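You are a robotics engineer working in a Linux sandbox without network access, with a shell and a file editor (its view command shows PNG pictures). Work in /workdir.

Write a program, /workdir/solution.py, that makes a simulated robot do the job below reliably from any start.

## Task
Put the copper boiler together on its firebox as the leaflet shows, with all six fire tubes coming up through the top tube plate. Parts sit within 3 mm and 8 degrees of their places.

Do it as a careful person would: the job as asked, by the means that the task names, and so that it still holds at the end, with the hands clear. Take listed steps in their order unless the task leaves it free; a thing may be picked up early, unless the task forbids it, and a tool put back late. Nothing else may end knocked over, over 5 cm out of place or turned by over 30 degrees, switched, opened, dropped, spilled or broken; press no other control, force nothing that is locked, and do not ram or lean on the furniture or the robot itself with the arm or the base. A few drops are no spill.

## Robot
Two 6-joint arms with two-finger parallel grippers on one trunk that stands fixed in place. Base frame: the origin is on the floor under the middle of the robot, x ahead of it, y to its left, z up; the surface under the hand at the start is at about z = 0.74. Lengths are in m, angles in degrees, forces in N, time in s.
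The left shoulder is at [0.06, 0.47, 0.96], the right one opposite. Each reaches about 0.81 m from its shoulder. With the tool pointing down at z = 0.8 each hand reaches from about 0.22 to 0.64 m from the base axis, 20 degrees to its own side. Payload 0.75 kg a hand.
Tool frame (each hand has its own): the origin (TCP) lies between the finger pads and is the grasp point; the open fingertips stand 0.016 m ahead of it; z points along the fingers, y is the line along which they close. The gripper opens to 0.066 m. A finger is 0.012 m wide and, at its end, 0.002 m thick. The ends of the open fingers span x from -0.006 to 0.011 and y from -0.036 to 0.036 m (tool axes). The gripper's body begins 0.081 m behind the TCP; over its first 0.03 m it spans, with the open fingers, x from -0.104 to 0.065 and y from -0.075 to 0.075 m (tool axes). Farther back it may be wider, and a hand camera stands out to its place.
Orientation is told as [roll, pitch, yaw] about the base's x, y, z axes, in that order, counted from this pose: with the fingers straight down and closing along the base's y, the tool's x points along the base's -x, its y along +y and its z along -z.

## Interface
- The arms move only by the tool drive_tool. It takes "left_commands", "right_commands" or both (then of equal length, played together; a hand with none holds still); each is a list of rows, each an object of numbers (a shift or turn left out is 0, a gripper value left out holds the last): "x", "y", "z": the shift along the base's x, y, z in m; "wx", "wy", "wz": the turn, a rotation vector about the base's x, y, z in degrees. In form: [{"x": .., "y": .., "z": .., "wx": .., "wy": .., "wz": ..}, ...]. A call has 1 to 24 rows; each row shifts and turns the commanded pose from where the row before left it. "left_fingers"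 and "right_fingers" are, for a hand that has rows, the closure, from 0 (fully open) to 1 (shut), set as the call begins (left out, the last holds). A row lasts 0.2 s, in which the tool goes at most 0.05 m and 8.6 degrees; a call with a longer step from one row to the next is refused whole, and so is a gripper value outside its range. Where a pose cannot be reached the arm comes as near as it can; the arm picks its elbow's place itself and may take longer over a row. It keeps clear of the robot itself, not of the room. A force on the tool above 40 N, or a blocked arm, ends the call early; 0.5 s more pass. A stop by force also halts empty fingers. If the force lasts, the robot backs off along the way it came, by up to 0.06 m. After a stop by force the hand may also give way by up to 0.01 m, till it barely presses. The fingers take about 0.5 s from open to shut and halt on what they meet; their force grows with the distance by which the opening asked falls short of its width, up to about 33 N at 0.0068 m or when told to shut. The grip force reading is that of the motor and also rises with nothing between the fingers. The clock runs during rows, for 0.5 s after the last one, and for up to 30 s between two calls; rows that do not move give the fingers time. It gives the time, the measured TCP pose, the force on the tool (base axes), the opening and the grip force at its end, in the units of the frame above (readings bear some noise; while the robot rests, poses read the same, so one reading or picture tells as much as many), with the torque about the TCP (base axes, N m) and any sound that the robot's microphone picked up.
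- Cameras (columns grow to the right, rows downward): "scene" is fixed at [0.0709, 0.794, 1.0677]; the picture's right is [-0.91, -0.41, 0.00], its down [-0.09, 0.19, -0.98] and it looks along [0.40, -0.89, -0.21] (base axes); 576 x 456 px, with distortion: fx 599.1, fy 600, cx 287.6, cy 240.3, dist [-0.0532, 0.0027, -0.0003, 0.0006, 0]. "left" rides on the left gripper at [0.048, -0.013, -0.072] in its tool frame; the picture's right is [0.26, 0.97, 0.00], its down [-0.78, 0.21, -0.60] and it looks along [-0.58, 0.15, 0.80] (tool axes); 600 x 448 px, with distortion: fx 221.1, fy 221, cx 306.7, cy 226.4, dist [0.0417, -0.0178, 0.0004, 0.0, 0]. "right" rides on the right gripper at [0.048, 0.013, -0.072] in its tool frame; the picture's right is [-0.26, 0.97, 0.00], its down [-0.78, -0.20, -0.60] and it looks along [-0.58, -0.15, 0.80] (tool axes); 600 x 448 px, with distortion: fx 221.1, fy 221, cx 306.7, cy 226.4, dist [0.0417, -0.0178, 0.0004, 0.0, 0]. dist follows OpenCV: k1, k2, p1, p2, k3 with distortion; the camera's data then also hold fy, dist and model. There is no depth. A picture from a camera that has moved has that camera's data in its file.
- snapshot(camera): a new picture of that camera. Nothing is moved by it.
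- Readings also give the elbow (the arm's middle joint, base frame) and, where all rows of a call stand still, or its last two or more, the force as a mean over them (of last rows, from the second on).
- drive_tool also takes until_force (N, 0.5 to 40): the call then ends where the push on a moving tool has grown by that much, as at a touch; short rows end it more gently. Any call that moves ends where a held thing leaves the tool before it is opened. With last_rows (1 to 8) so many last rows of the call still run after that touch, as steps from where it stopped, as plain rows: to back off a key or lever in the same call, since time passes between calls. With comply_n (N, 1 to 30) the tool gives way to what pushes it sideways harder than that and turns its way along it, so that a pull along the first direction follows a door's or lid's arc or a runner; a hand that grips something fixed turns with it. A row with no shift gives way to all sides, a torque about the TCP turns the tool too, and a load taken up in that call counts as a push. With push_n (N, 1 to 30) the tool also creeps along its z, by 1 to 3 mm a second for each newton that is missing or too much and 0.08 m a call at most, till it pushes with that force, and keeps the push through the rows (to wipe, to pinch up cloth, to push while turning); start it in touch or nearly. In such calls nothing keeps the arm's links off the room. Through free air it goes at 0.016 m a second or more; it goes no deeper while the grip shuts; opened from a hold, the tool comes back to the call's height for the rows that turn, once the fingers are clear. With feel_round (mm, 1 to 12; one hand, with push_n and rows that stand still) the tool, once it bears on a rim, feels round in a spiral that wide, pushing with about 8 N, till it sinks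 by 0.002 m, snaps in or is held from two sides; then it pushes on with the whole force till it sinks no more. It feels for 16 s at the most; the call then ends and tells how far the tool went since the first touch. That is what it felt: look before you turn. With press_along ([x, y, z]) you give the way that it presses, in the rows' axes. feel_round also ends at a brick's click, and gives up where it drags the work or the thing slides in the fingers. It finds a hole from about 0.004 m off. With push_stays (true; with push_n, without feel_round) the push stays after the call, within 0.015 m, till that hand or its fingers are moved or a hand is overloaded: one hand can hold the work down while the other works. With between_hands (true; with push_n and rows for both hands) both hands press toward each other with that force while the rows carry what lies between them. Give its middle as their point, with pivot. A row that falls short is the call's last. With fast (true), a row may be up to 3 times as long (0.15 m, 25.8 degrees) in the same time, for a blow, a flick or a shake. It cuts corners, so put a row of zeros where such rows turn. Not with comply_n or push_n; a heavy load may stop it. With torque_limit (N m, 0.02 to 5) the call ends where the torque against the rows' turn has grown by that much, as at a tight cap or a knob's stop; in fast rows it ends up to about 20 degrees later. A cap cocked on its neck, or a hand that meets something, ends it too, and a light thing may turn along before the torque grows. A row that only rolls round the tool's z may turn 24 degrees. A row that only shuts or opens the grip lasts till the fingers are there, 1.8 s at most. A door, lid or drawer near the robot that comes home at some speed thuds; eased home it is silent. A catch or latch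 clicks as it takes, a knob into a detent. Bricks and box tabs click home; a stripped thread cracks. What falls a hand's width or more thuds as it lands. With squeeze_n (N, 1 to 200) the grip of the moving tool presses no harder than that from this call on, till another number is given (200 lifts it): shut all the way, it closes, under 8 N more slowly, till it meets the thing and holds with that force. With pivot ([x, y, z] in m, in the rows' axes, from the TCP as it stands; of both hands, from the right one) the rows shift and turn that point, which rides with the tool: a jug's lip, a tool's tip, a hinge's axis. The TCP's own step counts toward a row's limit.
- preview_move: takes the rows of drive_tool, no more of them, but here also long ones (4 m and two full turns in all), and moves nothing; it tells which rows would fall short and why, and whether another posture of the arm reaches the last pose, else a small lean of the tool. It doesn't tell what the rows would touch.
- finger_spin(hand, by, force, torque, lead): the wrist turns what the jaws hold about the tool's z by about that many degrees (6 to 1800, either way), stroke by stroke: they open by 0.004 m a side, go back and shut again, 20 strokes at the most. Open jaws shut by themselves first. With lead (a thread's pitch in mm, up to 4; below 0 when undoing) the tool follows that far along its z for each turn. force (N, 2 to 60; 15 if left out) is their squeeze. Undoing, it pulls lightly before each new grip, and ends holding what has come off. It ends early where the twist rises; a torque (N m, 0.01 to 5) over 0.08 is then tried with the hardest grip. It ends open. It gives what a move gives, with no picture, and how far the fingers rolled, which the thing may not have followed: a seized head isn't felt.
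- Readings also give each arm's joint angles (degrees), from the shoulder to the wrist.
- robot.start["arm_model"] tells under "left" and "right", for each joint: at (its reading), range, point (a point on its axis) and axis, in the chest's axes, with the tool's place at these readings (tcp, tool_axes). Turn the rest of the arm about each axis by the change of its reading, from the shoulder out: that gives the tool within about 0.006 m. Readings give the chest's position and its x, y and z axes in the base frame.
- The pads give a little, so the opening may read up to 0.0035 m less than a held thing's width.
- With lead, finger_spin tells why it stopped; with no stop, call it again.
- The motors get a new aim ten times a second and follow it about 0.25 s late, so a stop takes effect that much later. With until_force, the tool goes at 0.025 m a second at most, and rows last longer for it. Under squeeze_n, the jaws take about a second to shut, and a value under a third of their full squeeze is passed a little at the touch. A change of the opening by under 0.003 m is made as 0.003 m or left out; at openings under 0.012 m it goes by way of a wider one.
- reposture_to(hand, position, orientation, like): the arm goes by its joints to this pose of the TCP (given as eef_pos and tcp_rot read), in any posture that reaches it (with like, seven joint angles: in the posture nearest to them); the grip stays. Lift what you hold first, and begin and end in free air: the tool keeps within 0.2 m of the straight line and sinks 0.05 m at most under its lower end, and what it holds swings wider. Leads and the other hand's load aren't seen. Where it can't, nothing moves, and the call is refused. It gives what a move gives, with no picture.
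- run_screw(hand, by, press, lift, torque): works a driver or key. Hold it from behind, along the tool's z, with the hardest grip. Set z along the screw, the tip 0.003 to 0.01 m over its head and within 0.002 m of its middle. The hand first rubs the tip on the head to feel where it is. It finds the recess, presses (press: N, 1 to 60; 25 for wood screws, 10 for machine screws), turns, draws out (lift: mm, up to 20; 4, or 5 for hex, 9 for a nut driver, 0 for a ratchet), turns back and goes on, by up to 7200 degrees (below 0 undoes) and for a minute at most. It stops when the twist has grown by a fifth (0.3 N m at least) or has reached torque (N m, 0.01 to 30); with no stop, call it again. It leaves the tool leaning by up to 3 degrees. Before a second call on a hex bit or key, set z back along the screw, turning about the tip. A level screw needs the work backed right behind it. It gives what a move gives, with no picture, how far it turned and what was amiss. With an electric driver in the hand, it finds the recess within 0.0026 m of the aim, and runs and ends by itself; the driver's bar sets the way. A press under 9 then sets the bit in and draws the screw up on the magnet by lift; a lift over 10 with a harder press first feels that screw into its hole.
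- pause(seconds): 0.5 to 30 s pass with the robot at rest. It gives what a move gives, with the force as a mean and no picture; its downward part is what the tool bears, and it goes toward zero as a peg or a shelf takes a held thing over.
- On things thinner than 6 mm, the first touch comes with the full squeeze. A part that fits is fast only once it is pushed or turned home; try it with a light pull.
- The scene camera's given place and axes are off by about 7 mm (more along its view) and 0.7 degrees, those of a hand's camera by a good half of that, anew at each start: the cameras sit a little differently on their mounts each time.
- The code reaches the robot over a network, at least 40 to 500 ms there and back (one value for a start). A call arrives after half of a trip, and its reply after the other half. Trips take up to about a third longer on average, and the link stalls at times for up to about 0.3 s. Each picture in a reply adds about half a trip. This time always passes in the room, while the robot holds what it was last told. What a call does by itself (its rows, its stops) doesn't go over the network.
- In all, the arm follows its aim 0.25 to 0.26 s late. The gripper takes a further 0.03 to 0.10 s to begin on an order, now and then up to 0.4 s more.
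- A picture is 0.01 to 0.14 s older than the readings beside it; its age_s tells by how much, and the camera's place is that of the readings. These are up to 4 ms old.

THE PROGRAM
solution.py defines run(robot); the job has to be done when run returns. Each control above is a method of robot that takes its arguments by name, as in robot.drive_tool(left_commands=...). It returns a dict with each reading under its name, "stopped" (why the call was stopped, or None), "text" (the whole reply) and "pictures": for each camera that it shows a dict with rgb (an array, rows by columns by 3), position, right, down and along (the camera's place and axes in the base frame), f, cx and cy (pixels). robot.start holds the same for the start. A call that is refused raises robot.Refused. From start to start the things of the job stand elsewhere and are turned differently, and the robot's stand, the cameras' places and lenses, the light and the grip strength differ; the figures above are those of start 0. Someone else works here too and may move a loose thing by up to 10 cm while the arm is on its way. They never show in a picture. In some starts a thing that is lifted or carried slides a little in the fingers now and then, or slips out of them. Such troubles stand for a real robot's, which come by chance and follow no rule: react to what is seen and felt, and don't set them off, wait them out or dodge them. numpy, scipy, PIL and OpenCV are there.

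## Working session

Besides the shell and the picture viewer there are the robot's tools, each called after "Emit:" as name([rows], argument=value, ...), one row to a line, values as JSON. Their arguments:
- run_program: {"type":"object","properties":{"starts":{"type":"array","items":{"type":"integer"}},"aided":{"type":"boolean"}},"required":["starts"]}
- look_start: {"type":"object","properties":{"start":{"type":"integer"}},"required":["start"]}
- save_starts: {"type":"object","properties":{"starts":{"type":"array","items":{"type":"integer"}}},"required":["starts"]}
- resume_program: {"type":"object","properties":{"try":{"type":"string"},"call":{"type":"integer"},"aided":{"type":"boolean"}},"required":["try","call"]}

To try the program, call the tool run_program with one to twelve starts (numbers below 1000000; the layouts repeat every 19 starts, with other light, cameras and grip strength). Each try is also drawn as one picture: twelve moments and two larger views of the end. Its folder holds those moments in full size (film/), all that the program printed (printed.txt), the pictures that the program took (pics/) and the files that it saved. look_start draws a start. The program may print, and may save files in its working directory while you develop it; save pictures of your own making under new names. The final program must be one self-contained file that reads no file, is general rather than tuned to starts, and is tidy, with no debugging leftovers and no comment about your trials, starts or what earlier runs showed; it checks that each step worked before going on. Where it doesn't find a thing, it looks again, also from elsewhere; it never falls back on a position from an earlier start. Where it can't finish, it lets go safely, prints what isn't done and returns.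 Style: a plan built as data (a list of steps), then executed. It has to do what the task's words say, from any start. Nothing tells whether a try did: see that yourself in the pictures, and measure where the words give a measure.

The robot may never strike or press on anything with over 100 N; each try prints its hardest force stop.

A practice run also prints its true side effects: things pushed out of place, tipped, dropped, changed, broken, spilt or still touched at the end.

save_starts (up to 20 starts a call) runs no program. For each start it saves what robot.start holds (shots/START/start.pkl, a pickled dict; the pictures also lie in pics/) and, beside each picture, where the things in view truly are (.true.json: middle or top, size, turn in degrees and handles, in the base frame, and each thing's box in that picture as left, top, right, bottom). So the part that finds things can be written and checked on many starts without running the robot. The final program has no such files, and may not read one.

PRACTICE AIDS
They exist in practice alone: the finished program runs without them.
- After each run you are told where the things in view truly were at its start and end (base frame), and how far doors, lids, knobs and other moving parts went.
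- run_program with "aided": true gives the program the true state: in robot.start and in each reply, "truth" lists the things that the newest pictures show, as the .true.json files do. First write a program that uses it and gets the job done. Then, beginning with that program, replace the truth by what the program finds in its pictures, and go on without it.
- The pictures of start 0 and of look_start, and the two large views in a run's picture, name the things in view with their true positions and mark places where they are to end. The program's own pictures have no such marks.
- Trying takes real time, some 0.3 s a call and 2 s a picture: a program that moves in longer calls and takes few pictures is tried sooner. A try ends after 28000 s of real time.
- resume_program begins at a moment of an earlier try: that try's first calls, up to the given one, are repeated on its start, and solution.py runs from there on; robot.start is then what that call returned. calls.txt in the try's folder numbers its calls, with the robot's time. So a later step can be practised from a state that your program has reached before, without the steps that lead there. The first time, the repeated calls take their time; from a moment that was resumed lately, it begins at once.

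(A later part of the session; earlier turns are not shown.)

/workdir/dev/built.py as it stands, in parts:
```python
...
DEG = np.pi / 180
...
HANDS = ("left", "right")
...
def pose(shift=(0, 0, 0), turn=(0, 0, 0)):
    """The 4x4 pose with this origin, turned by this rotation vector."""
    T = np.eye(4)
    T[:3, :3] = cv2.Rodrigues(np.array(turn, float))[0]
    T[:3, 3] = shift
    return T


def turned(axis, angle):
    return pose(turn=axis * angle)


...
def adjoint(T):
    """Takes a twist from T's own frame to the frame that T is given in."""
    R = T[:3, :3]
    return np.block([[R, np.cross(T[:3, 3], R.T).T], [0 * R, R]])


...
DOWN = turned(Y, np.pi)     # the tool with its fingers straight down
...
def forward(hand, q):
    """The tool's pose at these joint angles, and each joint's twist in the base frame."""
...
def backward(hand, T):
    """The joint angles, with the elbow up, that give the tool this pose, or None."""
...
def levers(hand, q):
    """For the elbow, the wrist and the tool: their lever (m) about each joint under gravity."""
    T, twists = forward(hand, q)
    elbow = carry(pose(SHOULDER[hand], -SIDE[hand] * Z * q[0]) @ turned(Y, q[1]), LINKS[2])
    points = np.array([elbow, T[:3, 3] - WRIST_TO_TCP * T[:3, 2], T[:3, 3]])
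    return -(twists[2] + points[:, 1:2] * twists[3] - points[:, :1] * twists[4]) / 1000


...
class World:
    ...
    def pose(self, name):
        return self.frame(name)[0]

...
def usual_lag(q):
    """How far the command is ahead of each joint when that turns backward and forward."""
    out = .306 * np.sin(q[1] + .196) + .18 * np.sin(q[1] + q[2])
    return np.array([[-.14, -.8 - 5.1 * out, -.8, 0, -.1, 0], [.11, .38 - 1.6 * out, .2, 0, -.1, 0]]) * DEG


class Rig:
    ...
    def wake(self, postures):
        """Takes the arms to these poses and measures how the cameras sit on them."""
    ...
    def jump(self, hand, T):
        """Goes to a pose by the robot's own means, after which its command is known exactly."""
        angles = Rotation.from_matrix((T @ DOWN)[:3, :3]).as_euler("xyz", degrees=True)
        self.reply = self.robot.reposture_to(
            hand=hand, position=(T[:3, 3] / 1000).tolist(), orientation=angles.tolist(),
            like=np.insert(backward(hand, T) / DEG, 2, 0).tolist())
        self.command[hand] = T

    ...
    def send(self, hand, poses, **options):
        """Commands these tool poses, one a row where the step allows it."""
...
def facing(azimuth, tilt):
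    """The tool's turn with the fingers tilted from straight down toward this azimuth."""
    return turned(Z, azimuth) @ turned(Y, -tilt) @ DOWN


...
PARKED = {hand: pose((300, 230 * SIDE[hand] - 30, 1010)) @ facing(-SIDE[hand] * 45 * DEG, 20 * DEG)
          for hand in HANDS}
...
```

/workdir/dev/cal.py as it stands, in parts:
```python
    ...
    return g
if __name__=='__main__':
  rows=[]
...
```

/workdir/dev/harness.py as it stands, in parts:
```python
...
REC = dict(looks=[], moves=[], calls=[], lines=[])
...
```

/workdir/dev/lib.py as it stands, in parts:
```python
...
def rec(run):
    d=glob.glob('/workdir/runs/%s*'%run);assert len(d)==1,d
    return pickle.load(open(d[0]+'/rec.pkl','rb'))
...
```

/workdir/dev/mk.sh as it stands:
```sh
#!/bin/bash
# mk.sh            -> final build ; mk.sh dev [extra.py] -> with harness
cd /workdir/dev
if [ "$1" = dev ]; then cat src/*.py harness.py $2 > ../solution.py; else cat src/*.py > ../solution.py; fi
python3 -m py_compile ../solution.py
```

View /workdir/v/a.png

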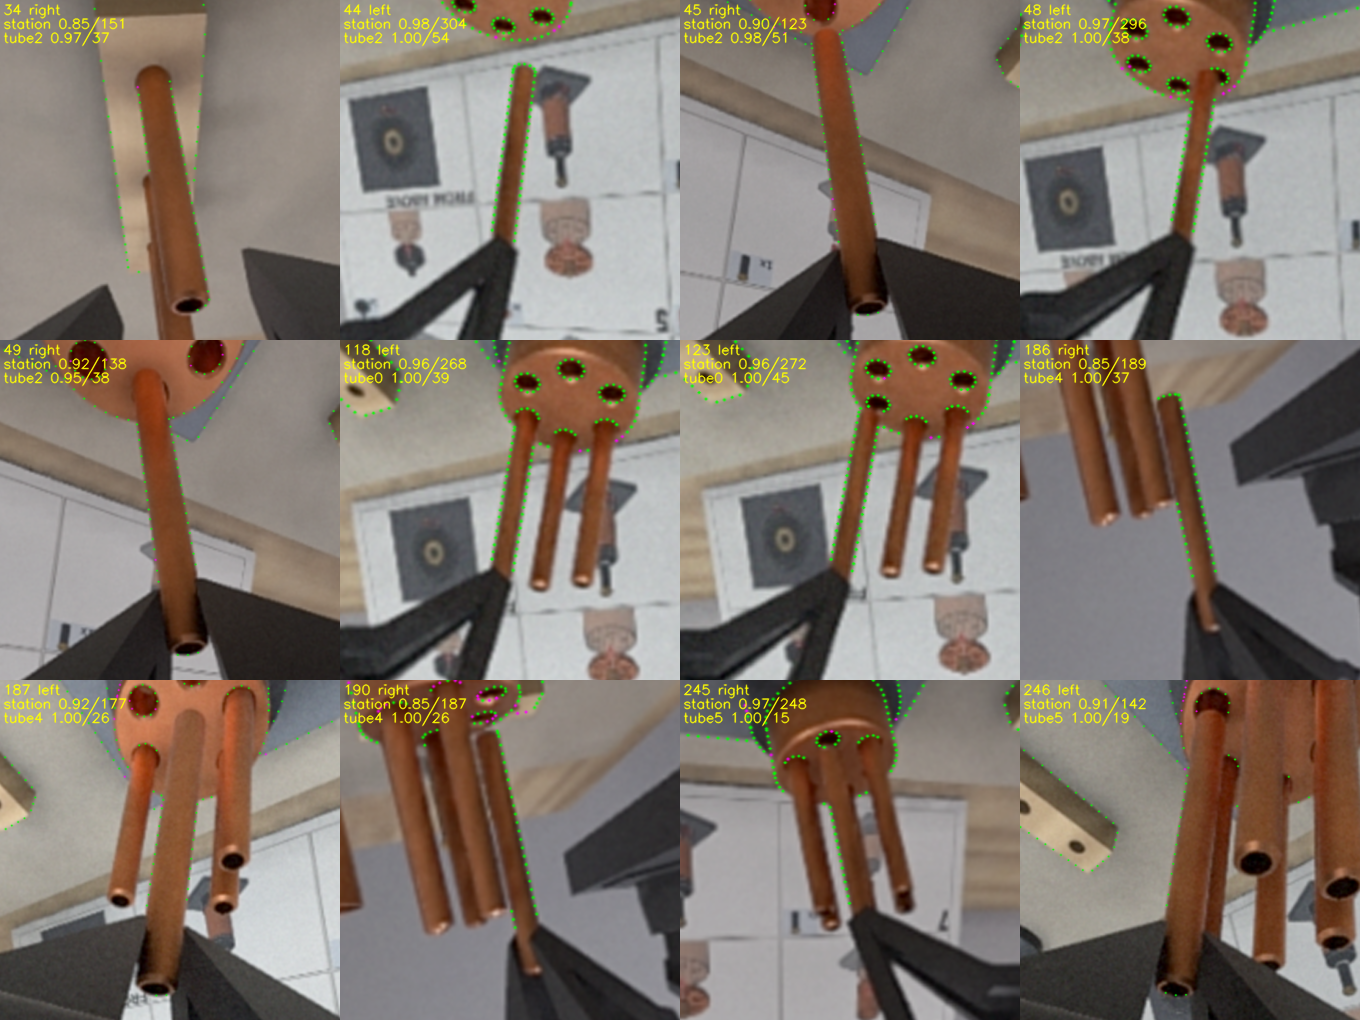

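```bash
cd /workdir/dev; cat > t4.py <<'EOF'
from lib import *
def data(run,h):
    R=rec(run);D=[]
    for m in R['moves']:
        if 'q1' in m and m['hand']==h and m['free'] and m['held']!='shell':
            p=np.vstack([m['q0'],m['path']]);way=np.sign(p[-1]-p[-2])*(abs(p[-1]-p[-2])>.004*DEG);lag=usual_lag(p[-1])+m['lag']
            D.append(dict(n=m['n'],cmd=p[-1]+lag.mean(0)+way*(lag[1]-lag[0])/2,mid=p[-1]+lag.mean(0),q=m['q1'],way=way,d=m['q1']-m['q0'],last=p[-1]-p[-2],k=len(p)-1))
    return R,D
if __name__=='__main__':
  for h in HANDS:
    R,D=data(sys.argv[1],h);A=[];b=[]
    for d in D:
        T,tw=forward(h,d['q']);Ji=inv(adjoint(pose(-T[:3,3]))@tw);lv=levers(h,d['q'])[2]
        for j in (3,4,5):
            e=np.eye(3)[j-3];A.append(np.r_[Ji[j]*np.repeat((1,DEG),3)/DEG,e*np.sign(d['d'][j]),e*lv[j]]);b.append((d['mid']-d['q'])[j]/DEG)
    A=np.array(A);b=np.array(b);x=np.linalg.lstsq(A,b,rcond=1e-6)[0]
    print(h,x,'sd',b.reshape(-1,3).std(0),'res',(b-A@x).reshape(-1,3).std(0))
  for c in R['calls'][:3]: print(c[1],c[2],{k:v for k,v in c[3].items() if 'eef' in k or 'rot' in k})
EOF
python3 t4.py 007
```

```text
left [-0.07  0.03  0.26 -0.08  0.00 -0.07  0.02 -0.01  0.04 -3.44 -2.20  0.00] sd [ 0.27  0.30  0.23] res [ 0.15  0.24  0.21]
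right [ 0.13  2.40  1.38  0.20 -0.22  0.25  0.02  0.06  0.04 -1.82 -2.75 -0.00] sd [ 0.22  0.35  0.23] res [ 0.16  0.17  0.21]
reposture_to {'hand': 'left', 'position': [0.3, 0.2, 1.01], 'orientation': [0.0, -20.000000000000014, -44.99999999999999], 'like': [49.1519983653208, -11.081601492676192, 0.0, 114.16558781747747, -1.6924650509406518, 56.97578254156828, 4.824971617025974]} {'left_eef_pos': [0.3, 0.198, 0.9992], 'left_tcp_rot': [0.0, -17.9, -45.0], 'right_eef_pos': [0.3739, -0.1861, 0.9761], 'right_tcp_rot': [-0.5, 0.5, 0.1]}
reposture_to {'hand': 'right', 'position': [0.3, -0.26, 1.01], 'orientation': [0.0, -20.000000000000014, 44.99999999999999], 'like': [40.14592961933537, -19.154596431830804, 0.0, 121.66634067076913, 1.96498161083064, 57.56958457865754, -5.616674265813864]} {'left_eef_pos': [0.2997, 0.1985, 0.9989], 'left_tcp_rot': [0.0, -17.9, -45.0], 'right_eef_pos': [0.3004, -0.2587, 1.0019], 'right_tcp_rot': [0.2, -18.1, 44.6]}
pause {'seconds': 1} {'left_eef_pos': [0.2997, 0.1988, 0.9988], 'left_tcp_rot': [0.0, -17.9, -45.0], 'right_eef_pos': [0.3004, -0.2593, 1.0014], 'right_tcp_rot': [0.1, -18.4, 44.9]}
```

```bash
cd /workdir/dev; cat > x2.py <<'EOF'
def MAIN(job):
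    rig=job.rig;rig.wake(PARKED);out=[]
    h='right';T=pose((420,-80,930))@facing(45*DEG,30*DEG);rig.jump(h,T);qc=backward(h,T)
    for j,st,n in ((0,.08,5),(1,.4,9),(2,.25,8),(3,.15,6),(4,.15,6),(5,.15,6)):
        for s in [1]*n+[-1]*(2*n)+[1]*n:
            qc[j]+=s*st*DEG;rig.send(h,[forward(h,qc)[0]]*2)
            out.append((j,qc.copy(),rig.world.joints[h].copy()))
    REC['out']=out
EOF
./mk.sh dev x2.py
```

```text
(no output)
```

Emit:
run_program(starts=[4], aided=true)

```text
start 4: the program ran to its end; ended at 189 s after 166 calls; force stops 0; side effects: none; picture: runs/008_start4/film.png
truly, at the start (base frame, m): copper fire tube middle [0.371, 0.052, 0.795], turned -90.0 degrees; copper fire tube middle [0.371, -0.218, 0.795], turned -90.0 degrees; copper fire tube middle [0.405, 0.052, 0.795], turned -90.0 degrees; copper fire tube middle [0.405, -0.218, 0.795], turned -90.0 degrees; copper fire tube middle [0.439, 0.052, 0.795], turned -90.0 degrees; copper fire tube middle [0.439, -0.218, 0.795], turned -90.0 degrees; copper boiler shell middle [0.503, 0.209, 0.794], turned 94.0 degrees; top tube plate middle [0.343, -0.395, 0.762], turned -39.0 degrees; black smoke hood middle [0.464, -0.382, 0.769], turned 165.0 degrees; brass topped funnel pipe middle [0.395, 0.177, 0.781], turned 70.0 degrees; boiler firebox middle [0.435, -0.083, 0.784], turned -90.0 degrees; boiler kit board middle [0.385, -0.083, 0.754], turned -90.0 degrees; boiler leaflet middle [0.648, -0.134, 0.873], turned -90.0 degrees
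truly, at the end (base frame, m): copper fire tube middle [0.371, 0.052, 0.795], turned -90.0 degrees; copper fire tube middle [0.371, -0.218, 0.795], turned -90.0 degrees; copper fire tube middle [0.405, 0.052, 0.795], turned -90.0 degrees; copper fire tube middle [0.405, -0.218, 0.795], turned -90.0 degrees; copper fire tube middle [0.439, 0.052, 0.795], turned -90.0 degrees; copper fire tube middle [0.439, -0.218, 0.795], turned -90.0 degrees; copper boiler shell middle [0.503, 0.209, 0.794], turned 94.0 degrees; top tube plate middle [0.343, -0.395, 0.762], turned -39.0 degrees; black smoke hood middle [0.464, -0.382, 0.769], turned 165.0 degrees; brass topped funnel pipe middle [0.395, 0.177, 0.781], turned 70.0 degrees; boiler firebox middle [0.435, -0.083, 0.784], turned -90.0 degrees; boiler kit board middle [0.385, -0.083, 0.754], turned -90.0 degrees; boiler leaflet middle [0.648, -0.134, 0.873], turned -90.0 degrees
calls 166 pics 2 time 189.0 real 51
```

```bash
cd /workdir/dev; cat > t5.py <<'EOF'
from lib import *
o=rec('008')['out']
for j in range(6):
    S=[e for e in o if e[0]==j];c=np.array([e[1] for e in S])/DEG;q=np.array([e[2] for e in S])/DEG
    print('joint',j);print(' cmd',c[:,j]-c[-1,j]);print(' q  ',q[:,j]-c[-1,j]);print(' others range',np.ptp(q,axis=0))
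EOF
python3 t5.py
```

```text
joint 0
 cmd [ 0.08  0.16  0.24  0.32  0.40  0.32  0.24  0.16  0.08  0.00 -0.08 -0.16 -0.24 -0.32 -0.40 -0.32 -0.24 -0.16 -0.08  0.00]
 q   [-0.11 -0.04  0.10  0.25  0.26  0.26  0.26  0.25  0.12  0.10  0.03  0.02  0.02 -0.09 -0.23 -0.24 -0.24 -0.23 -0.11 -0.10]
 others range [ 0.50  0.36  0.54  0.60  0.11  0.62]
joint 1
 cmd [ 0.40  0.80  1.20  1.60  2.00  2.40  2.80  3.20  3.60  3.20  2.80  2.40  2.00  1.60  1.20  0.80  0.40  0.00 -0.40 -0.80 -1.20 -1.60 -2.00 -2.40 -2.80 -3.20 -3.60 -3.20 -2.80 -2.40 -2.00 -1.60 -1.20
 -0.80 -0.40  0.00]
 q   [ 0.67  1.10  1.53  1.80  2.35  2.59  3.04  3.39  3.94  3.97  3.95  3.95  3.93  3.89  3.84  3.24  3.03  2.48  2.32  1.82  1.32  1.05  0.49  0.29 -0.30 -0.54 -1.15 -1.18 -1.22 -1.23 -1.22 -1.18 -1.00
 -0.71 -0.35  0.14]
 others range [ 0.13  5.20  0.34  0.82  0.61  0.90]
joint 2
 cmd [ 0.25  0.50  0.75  1.00  1.25  1.50  1.75  2.00  1.75  1.50  1.25  1.00  0.75  0.50  0.25  0.00 -0.25 -0.50 -0.75 -1.00 -1.25 -1.50 -1.75 -2.00 -1.75 -1.50 -1.25 -1.00 -0.75 -0.50 -0.25  0.00]
 q   [ 0.45  0.54  0.68  0.83  0.97  1.55  1.64  2.13  2.18  2.07  2.02  1.94  1.27  1.16  1.03  0.74  0.17 -0.04 -0.04 -0.28 -0.39 -0.62 -1.05 -1.31 -1.35 -1.32 -1.36 -0.90 -0.79 -0.57 -0.37 -0.03]
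 others range [ 0.13  0.42  3.54  0.60  0.63  0.50]
joint 3
 cmd [ 0.15  0.30  0.45  0.60  0.75  0.90  0.75  0.60  0.45  0.30  0.15  0.00 -0.15 -0.30 -0.45 -0.60 -0.75 -0.90 -0.75 -0.60 -0.45 -0.30 -0.15  0.00]
 q   [-0.02  0.27  0.29  0.57  0.91  0.91  0.91  0.75  0.75  0.66  0.59 -0.33 -0.33 -0.33 -0.31 -0.31 -0.50 -0.50 -0.50 -0.50 -0.50 -0.09 -0.03 -0.03]
 others range [ 0.03  0.17  0.22  1.41  0.31  0.60]
joint 4
 cmd [ 0.15  0.30  0.45  0.60  0.75  0.90  0.75  0.60  0.45  0.30  0.15  0.00 -0.15 -0.30 -0.45 -0.60 -0.75 -0.90 -0.75 -0.60 -0.45 -0.30 -0.15  0.00]
 q   [ 0.13  0.13  0.09  0.83  0.83  0.83  0.85  0.85  0.61  0.61  0.31  0.31  0.27  0.30  0.23 -0.50 -0.50 -0.67 -0.68 -0.70 -0.50 -0.48 -0.48  0.02]
 others range [ 0.04  0.13  0.12  0.37  1.55  0.21]
joint 5
 cmd [ 0.15  0.30  0.45  0.60  0.75  0.90  0.75  0.60  0.45  0.30  0.15  0.00 -0.15 -0.30 -0.45 -0.60 -0.75 -0.90 -0.75 -0.60 -0.45 -0.30 -0.15  0.00]
 q   [ 0.07  0.45  0.45  0.45  0.95  0.95  0.95  0.95  0.55  0.55  0.55  0.48 -0.15 -0.23 -0.23 -0.76 -0.76 -0.76 -0.76 -0.73 -0.73 -0.55 -0.55 -0.55]
 others range [ 0.11  0.08  0.15  0.51  0.51  1.71]
```

```bash
cd /workdir/dev; cat > t6.py <<'EOF'
from lib import *
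R=rec('008');o=R['out'];print(R['calls'][130][3]['text']);print(R['calls'][130][2])
C=np.array([e[1] for e in o]);Q=np.array([e[2] for e in o]);Ts=[forward('right',c)[0] for c in C]
def play(a,w):
    y=a[0].copy();out=[]
    for x in a: y=np.clip(y,x-w,x+w);out.append(y)
    return np.array(out)
def score(f,ps):
    A=[]
    for T in Ts:
        U=np.eye(4);U[:3,:3]=f(T[:3,:3]);U[:3,3]=np.round(T[:3,3]/ps)*ps;A.append(backward('right',U))
    A=np.array(A);return np.min([((play(A,w*DEG)-Q)/DEG).std(0) for w in (0,.05,.1,.15,.2,.3,.4,.5,1.2,1.3,1.4)],0)
r=lambda x,s:np.round(x/s)*s
D=DOWN[:3,:3];M=Rotation.from_matrix
H={'none':lambda A:A}
for nm,B in (('R',np.eye(3)),('RD',D)):
  for s in (.01,.5*DEG,DEG,.005):
    H['eul %s %.4f'%(nm,s)]=lambda A,s=s,B=B:Rotation.from_euler('xyz',r(M(A@B).as_euler('xyz'),s)).as_matrix()@B
    H['rv %s %.4f'%(nm,s)]=lambda A,s=s,B=B:Rotation.from_rotvec(r(M(A@B).as_rotvec(),s)).as_matrix()@B
  H['quat'+nm]=lambda A,B=B:Rotation.from_quat(r(M(A@B).as_quat(),.01)).as_matrix()@B
H['mat']=lambda A:M(r(A,.01)).as_matrix()
for k,f in H.items(): print('%-16s'%k,score(f,1e-6),score(f,1))
S=[i for i,e in enumerate(o) if e[0]==5]
for i in S: print((Q[i]-C[S[-1]])/DEG,(C[i]-C[S[-1]])[5]/DEG)
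EOF
python3 t6.py
```

```text
time: 151.5
left_eef_pos: [0.2993, 0.201, 1.0037]
left_tcp_rot: [0.0, -18.8, -45.0]
left_contact_force: [0.3, -0.6, -0.6]
left_torque: [-0.02, 0.0, 0.03]
left_opening: 0.066
left_grip_force: 0.0
left_joint angles: [49.0, -10.3, 0.0, 114.4, -1.5, 57.2, 4.6]
left_elbow: [0.063, 0.4659, 1.266]
right_eef_pos: [0.4181, -0.082, 0.9196]
right_tcp_rot: [0.0, -28.6, 44.9]
right_contact_force: [-2.9, -0.9, -0.2]
right_torque: [-0.08, 0.1, -0.03]
right_opening: 0.066
right_grip_force: 0.1
right_joint angles: [47.8, 20.3, 0.0, 94.4, -2.4, 36.7, 4.5]
right_elbow: [0.167, -0.351, 1.221]
right joints allow a turn about the tool's z of: [170.0, -180.0]
chest position: [0.0, 0.0, 0.96]
chest axes: [[1.0, 0.0, 0.0], [0.0, 1.0, 0.0], [0.0, 0.0, 1.0]]
{'right_commands': [{'x': 0.0002903959127318672, 'y': 0.0003465924376073559, 'z': 0.00026400647204945926, 'wx': 0.11273138843134825, 'wy': -0.09878884022978936, 'wz': 0.005692021467995507}, {'x': 0.0, 'y': 0.0, 'z': 0.0, 'wx': 0.0, 'wy': 0.0, 'wz': 0.0}]}
none             [ 0.05  0.42  0.16  0.19  0.16  0.21] [ 0.06  0.41  0.13  0.19  0.16  0.21]
eul R 0.0100     [ 0.04  0.43  0.15  0.22  0.14  0.26] [ 0.06  0.42  0.19  0.23  0.15  0.26]
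rv R 0.0100      [ 0.06  0.39  0.13  0.25  0.23  0.26] [ 0.07  0.39  0.13  0.25  0.23  0.26]
eul R 0.0087     [ 0.06  0.41  0.14  0.24  0.19  0.25] [ 0.06  0.40  0.16  0.25  0.21  0.26]
rv R 0.0087      [ 0.05  0.41  0.12  0.21  0.18  0.24] [ 0.07  0.41  0.13  0.22  0.17  0.26]
eul R 0.0175     [ 0.06  0.41  0.16  0.27  0.23  0.23] [ 0.07  0.40  0.17  0.27  0.23  0.24]
rv R 0.0175      [ 0.06  0.40  0.16  0.28  0.25  0.32] [ 0.06  0.39  0.16  0.28  0.25  0.31]
eul R 0.0050     [ 0.06  0.41  0.15  0.22  0.19  0.22] [ 0.06  0.40  0.14  0.22  0.19  0.23]
rv R 0.0050      [ 0.05  0.43  0.10  0.20  0.16  0.21] [ 0.06  0.41  0.11  0.20  0.16  0.21]
quatR            [ 0.05  0.40  0.19  0.26  0.26  0.27] [ 0.06  0.39  0.21  0.25  0.26  0.27]
eul RD 0.0100    [ 0.07  0.43  0.16  0.25  0.15  0.31] [ 0.06  0.42  0.19  0.23  0.15  0.31]
rv RD 0.0100     [ 0.04  0.39  0.18  0.23  0.28  0.31] [ 0.06  0.38  0.18  0.23  0.29  0.31]
eul RD 0.0087    [ 0.06  0.41  0.14  0.24  0.19  0.25] [ 0.06  0.40  0.16  0.25  0.21  0.26]
rv RD 0.0087     [ 0.04  0.41  0.15  0.21  0.24  0.27] [ 0.06  0.40  0.14  0.22  0.23  0.27]
eul RD 0.0175    [ 0.06  0.41  0.16  0.27  0.23  0.23] [ 0.07  0.40  0.17  0.27  0.23  0.24]
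rv RD 0.0175     [ 0.06  0.43  0.17  0.40  0.25  0.32] [ 0.06  0.43  0.19  0.38  0.25  0.30]
eul RD 0.0050    [ 0.05  0.41  0.15  0.20  0.19  0.23] [ 0.07  0.40  0.14  0.20  0.19  0.24]
rv RD 0.0050     [ 0.05  0.42  0.13  0.19  0.15  0.22] [ 0.07  0.41  0.11  0.20  0.15  0.23]
quatRD           [ 0.05  0.40  0.19  0.26  0.26  0.27] [ 0.06  0.39  0.21  0.25  0.26  0.27]
mat              [ 0.04  0.42  0.13  0.22  0.19  0.23] [ 0.06  0.42  0.15  0.23  0.20  0.23]
[-0.01  0.95  0.27 -0.32  0.03  0.07] 0.15000000000000022
[-0.01  0.95  0.28 -0.31 -0.08  0.45] 0.30000000000000043
[ 0.00  0.96  0.29 -0.31 -0.08  0.45] 0.4500000000000006
[-0.00  0.94  0.34 -0.31 -0.18  0.45] 0.6000000000000009
[ 0.04  0.91  0.35 -0.33  0.24  0.95] 0.750000000000001
[ 0.05  0.91  0.34 -0.33  0.24  0.95] 0.9000000000000012
[ 0.06  0.93  0.29 -0.33  0.27  0.95] 0.750000000000001
[ 0.06  0.94  0.26 -0.32  0.33  0.95] 0.6000000000000009
[ 0.08  0.98  0.23 -0.22  0.20  0.55] 0.4500000000000006
[ 0.09  0.99  0.22 -0.22  0.20  0.55] 0.30000000000000043
[ 0.09  0.99  0.21 -0.22  0.20  0.55] 0.15000000000000022
[ 0.08  0.98  0.25 -0.20  0.10  0.48] 0.0
[ 0.08  0.98  0.27 -0.03  0.01 -0.15] -0.15000000000000022
[ 0.06  0.98  0.28  0.02  0.00 -0.23] -0.30000000000000043
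[ 0.06  0.96  0.35  0.02 -0.09 -0.23] -0.4500000000000006
[ 0.05  0.96  0.37  0.07 -0.09 -0.76] -0.6000000000000009
[ 0.05  0.97  0.33  0.07  0.10 -0.76] -0.750000000000001
[ 0.05  0.97  0.33  0.07  0.10 -0.76] -0.9000000000000008
[ 0.05  0.97  0.33  0.07  0.10 -0.76] -0.750000000000001
[ 0.04  0.97  0.33  0.08  0.11 -0.73] -0.6000000000000009
[ 0.04  0.99  0.29  0.08  0.13 -0.73] -0.4500000000000006
[ 0.02  0.98  0.29  0.18  0.13 -0.55] -0.30000000000000043
[ 0.02  0.98  0.29  0.18  0.13 -0.55] -0.15000000000000022
[ 0.02  0.98  0.28  0.18  0.14 -0.55] 0.0
```

```bash
cd /workdir/dev; cat > x2.py <<'EOF'
def MAIN(job):
    rig=job.rig;rig.wake(PARKED);out=[]
    h='right';T=pose((480,-400,950))@facing(10*DEG,20*DEG);rig.jump(h,T)
    def go(tag,Ts,v): rig.send(h,Ts);out.append((tag,v,rig.world.joints[h].copy(),backward(h,Ts[-1])))
    for i in range(10): go('still',[T],0)
    for i in range(10): go('repeat',[T@turned(Z,-4*DEG)]*2+[T]*2,0)
    for v in np.arange(0,1.6,.05): go('roll from afar',[T@turned(Z,(v-4)*DEG)]*2+[T@turned(Z,v*DEG)]*2,v)
    go('back',[T@turned(Z,-4*DEG)]*2+[T]*2,0)
    for v in np.arange(0,1.6,.05): go('roll creep',[T@turned(Z,v*DEG)]*2,v)
    for v in np.arange(0,4,.2): go('y from afar',[pose((0,v-8,0))@T]*2+[pose((0,v,0))@T]*3,v)
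    for v in np.arange(4,8,.2): go('y creep',[pose((0,v,0))@T]*2,v)
    REC['out']=out
EOF
./mk.sh dev x2.py
```

```text
(no output)
```

Emit:
run_program(starts=[4], aided=true)

```text
start 4: the program ran to its end; ended at 176 s after 131 calls; force stops 0; side effects: none; picture: runs/009_start4/film.png
truly, at the start (base frame, m): copper fire tube middle [0.371, 0.052, 0.795], turned -90.0 degrees; copper fire tube middle [0.371, -0.218, 0.795], turned -90.0 degrees; copper fire tube middle [0.405, 0.052, 0.795], turned -90.0 degrees; copper fire tube middle [0.405, -0.218, 0.795], turned -90.0 degrees; copper fire tube middle [0.439, 0.052, 0.795], turned -90.0 degrees; copper fire tube middle [0.439, -0.218, 0.795], turned -90.0 degrees; copper boiler shell middle [0.503, 0.209, 0.794], turned 94.0 degrees; top tube plate middle [0.343, -0.395, 0.762], turned -39.0 degrees; black smoke hood middle [0.464, -0.382, 0.769], turned 165.0 degrees; brass topped funnel pipe middle [0.395, 0.177, 0.781], turned 70.0 degrees; boiler firebox middle [0.435, -0.083, 0.784], turned -90.0 degrees; boiler kit board middle [0.385, -0.083, 0.754], turned -90.0 degrees; boiler leaflet middle [0.648, -0.134, 0.873], turned -90.0 degrees
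truly, at the end (base frame, m): copper fire tube middle [0.371, 0.052, 0.795], turned -90.0 degrees; copper fire tube middle [0.371, -0.218, 0.795], turned -90.0 degrees; copper fire tube middle [0.405, 0.052, 0.795], turned -90.0 degrees; copper fire tube middle [0.405, -0.218, 0.795], turned -90.0 degrees; copper fire tube middle [0.439, 0.052, 0.795], turned -90.0 degrees; copper fire tube middle [0.439, -0.218, 0.795], turned -90.0 degrees; copper boiler shell middle [0.503, 0.209, 0.794], turned 94.0 degrees; top tube plate middle [0.343, -0.395, 0.762], turned -39.0 degrees; black smoke hood middle [0.464, -0.382, 0.769], turned 165.0 degrees; brass topped funnel pipe middle [0.395, 0.177, 0.781], turned 70.0 degrees; boiler leaflet middle [0.648, -0.134, 0.873], turned -90.0 degrees; boiler firebox middle [0.435, -0.083, 0.784], turned -90.0 degrees; boiler kit board middle [0.385, -0.083, 0.754], turned -90.0 degrees; yellow duster middle [0.378, -0.775, 0.766], its own corners [[0.354, -0.821, 0.741], [0.268, -0.761, 0.744], [0.413, -0.782, 0.81], [0.429, -0.862, 0.747]], 19% lying open
calls 131 pics 2 time 176.3 real 46
```

```bash
cd /workdir/dev; cat > t5.py <<'EOF'
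from lib import *
o=rec('009')['out'];q0=o[0][3]
for tag,js in (('still',(0,3,4,5)),('repeat',(0,3,4,5)),('roll from afar',(3,4,5)),('roll creep',(3,4,5)),('y from afar',(0,3,5)),('y creep',(0,3,5))):
    S=[e for e in o if e[0]==tag];print(tag)
    for j in js: print(' ',j,' '.join('%d'%round(100*(e[2][j]-q0[j])/DEG) for e in S),'| cmd %d..%d'%(100*(S[0][3][j]-q0[j])/DEG,100*(S[-1][3][j]-q0[j])/DEG))
EOF
python3 t5.py
```

```text
still
  0 18 18 17 17 16 15 14 13 13 11 | cmd 0..0
  3 5 5 5 5 4 4 2 2 2 1 | cmd 0..0
  4 4 3 3 3 2 3 -3 -1 -5 -5 | cmd 0..0
  5 -27 -27 -27 -28 -28 -28 -24 -24 -24 -25 | cmd 0..0
repeat
  0 4 1 2 2 -9 -7 1 0 0 0 | cmd 0..0
  3 13 2 1 12 22 1 -2 21 1 -19 | cmd 0..0
  4 14 12 0 22 12 15 17 3 -5 7 | cmd 0..0
  5 -47 -6 -38 -37 -66 -38 11 -37 -19 11 | cmd 0..0
roll from afar
  3 -12 -1 3 10 3 11 10 22 14 21 12 20 11 22 24 23 23 11 24 31 30 22 29 23 -7 7 20 32 22 24 20 14 | cmd 0..0
  4 16 16 24 7 7 10 16 21 19 -2 18 24 24 27 16 16 16 16 16 16 15 15 18 36 32 35 44 44 41 44 32 34 | cmd 0..0
  5 -17 -29 -18 -30 23 19 11 -39 -27 -7 -18 -16 -8 -8 -5 11 24 63 14 21 31 42 41 74 135 81 92 72 101 124 124 155 | cmd 0..154
roll creep
  3 12 12 14 12 12 13 13 12 12 10 10 9 9 11 11 12 12 12 12 12 12 12 12 12 12 12 15 51 53 58 59 20 | cmd 0..0
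  4 25 24 23 23 22 22 22 55 58 58 58 63 63 62 65 33 36 36 36 36 36 29 26 25 25 25 24 35 34 37 38 36 | cmd 0..0
  5 -4 -4 -3 -7 -7 -7 -7 42 42 49 49 50 50 50 50 71 71 85 85 85 85 85 85 85 84 84 83 92 90 88 91 159 | cmd 0..154
y from afar
  0 -36 -28 -40 -27 -20 -11 -3 -2 2 4 6 10 3 19 26 23 33 23 24 28 | cmd 0..60
  3 62 60 63 60 60 53 52 52 51 50 44 41 49 42 41 41 33 40 40 40 | cmd 0..-28
  5 -39 -29 -46 -29 -27 -15 -10 -9 -8 0 2 10 -1 19 32 21 43 31 32 33 | cmd 0..75
y creep
  0 28 43 44 45 45 50 51 53 54 55 65 73 74 74 76 77 76 77 80 96 | cmd 63..122
  3 38 32 32 31 31 30 30 25 25 24 22 20 20 20 15 15 15 15 14 10 | cmd -29..-57
  5 30 53 54 50 50 63 63 65 65 62 82 92 92 92 94 95 95 95 96 121 | cmd 79..154
```

```bash
cd /workdir/dev; cat > t7.py <<'EOF'
from t4 import *
import t4
sets=[(run,h,data(run,h)[1]) for run in sys.argv[1:] for h in HANDS]
for j in range(6):
    A=[];b=[];g=[]
    for i,(run,h,D) in enumerate(sets):
        for d in D:
            if d['way'][j]*d['d'][j]<.3*DEG: continue
            lv=levers(h,d['q'])[:,j];w=d['way'][j]
            f={0:[],1:[lv[0],lv[1],lv[2]-lv[1]],2:[lv[1],lv[2]-lv[1]],3:[lv[2]],4:[lv[2]],5:[]}[j]
            A.append([1]+f+[w]+([w*lv[1]] if j in(1,2) else []));b.append((d['cmd']-d['q'])[j]/DEG);g.append(i)
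    A=np.array(A);b=np.array(b);g=np.array(g);x=np.linalg.lstsq(A,b,rcond=None)[0];r=b-A@x;w=A[:,1+len(f)]
    print(j,len(b),x,'res %.2f'%r.std(),'per set -',np.array([r[(g==i)&(w<0)].mean() for i in range(len(sets))]),'+',np.array([r[(g==i)&(w>0)].mean() for i in range(len(sets))]))
EOF
python3 t7.py 007
```

```text
0 37 [-0.05  0.14] res 0.08 per set - [-0.03  0.05] + [ 0.00 -0.00]
1 88 [ 0.24 -0.67 -2.88 -2.42  0.63  1.17] res 0.20 per set - [ 0.03 -0.03] + [-0.00  0.00]
2 102 [-0.74  0.79  1.79  1.65 -4.72] res 0.32 per set - [ 0.08 -0.12] + [-0.04  0.06]
3 52 [ 0.05 -3.90  0.03] res 0.19 per set - [ 0.01 -0.01] + [ 0.02 -0.02]
4 104 [ 0.01 -3.08  0.05] res 0.21 per set - [ 0.00 -0.00] + [-0.05  0.06]
5 76 [-0.01  0.06] res 0.23 per set - [-0.02  0.02] + [ 0.00 -0.01]
```

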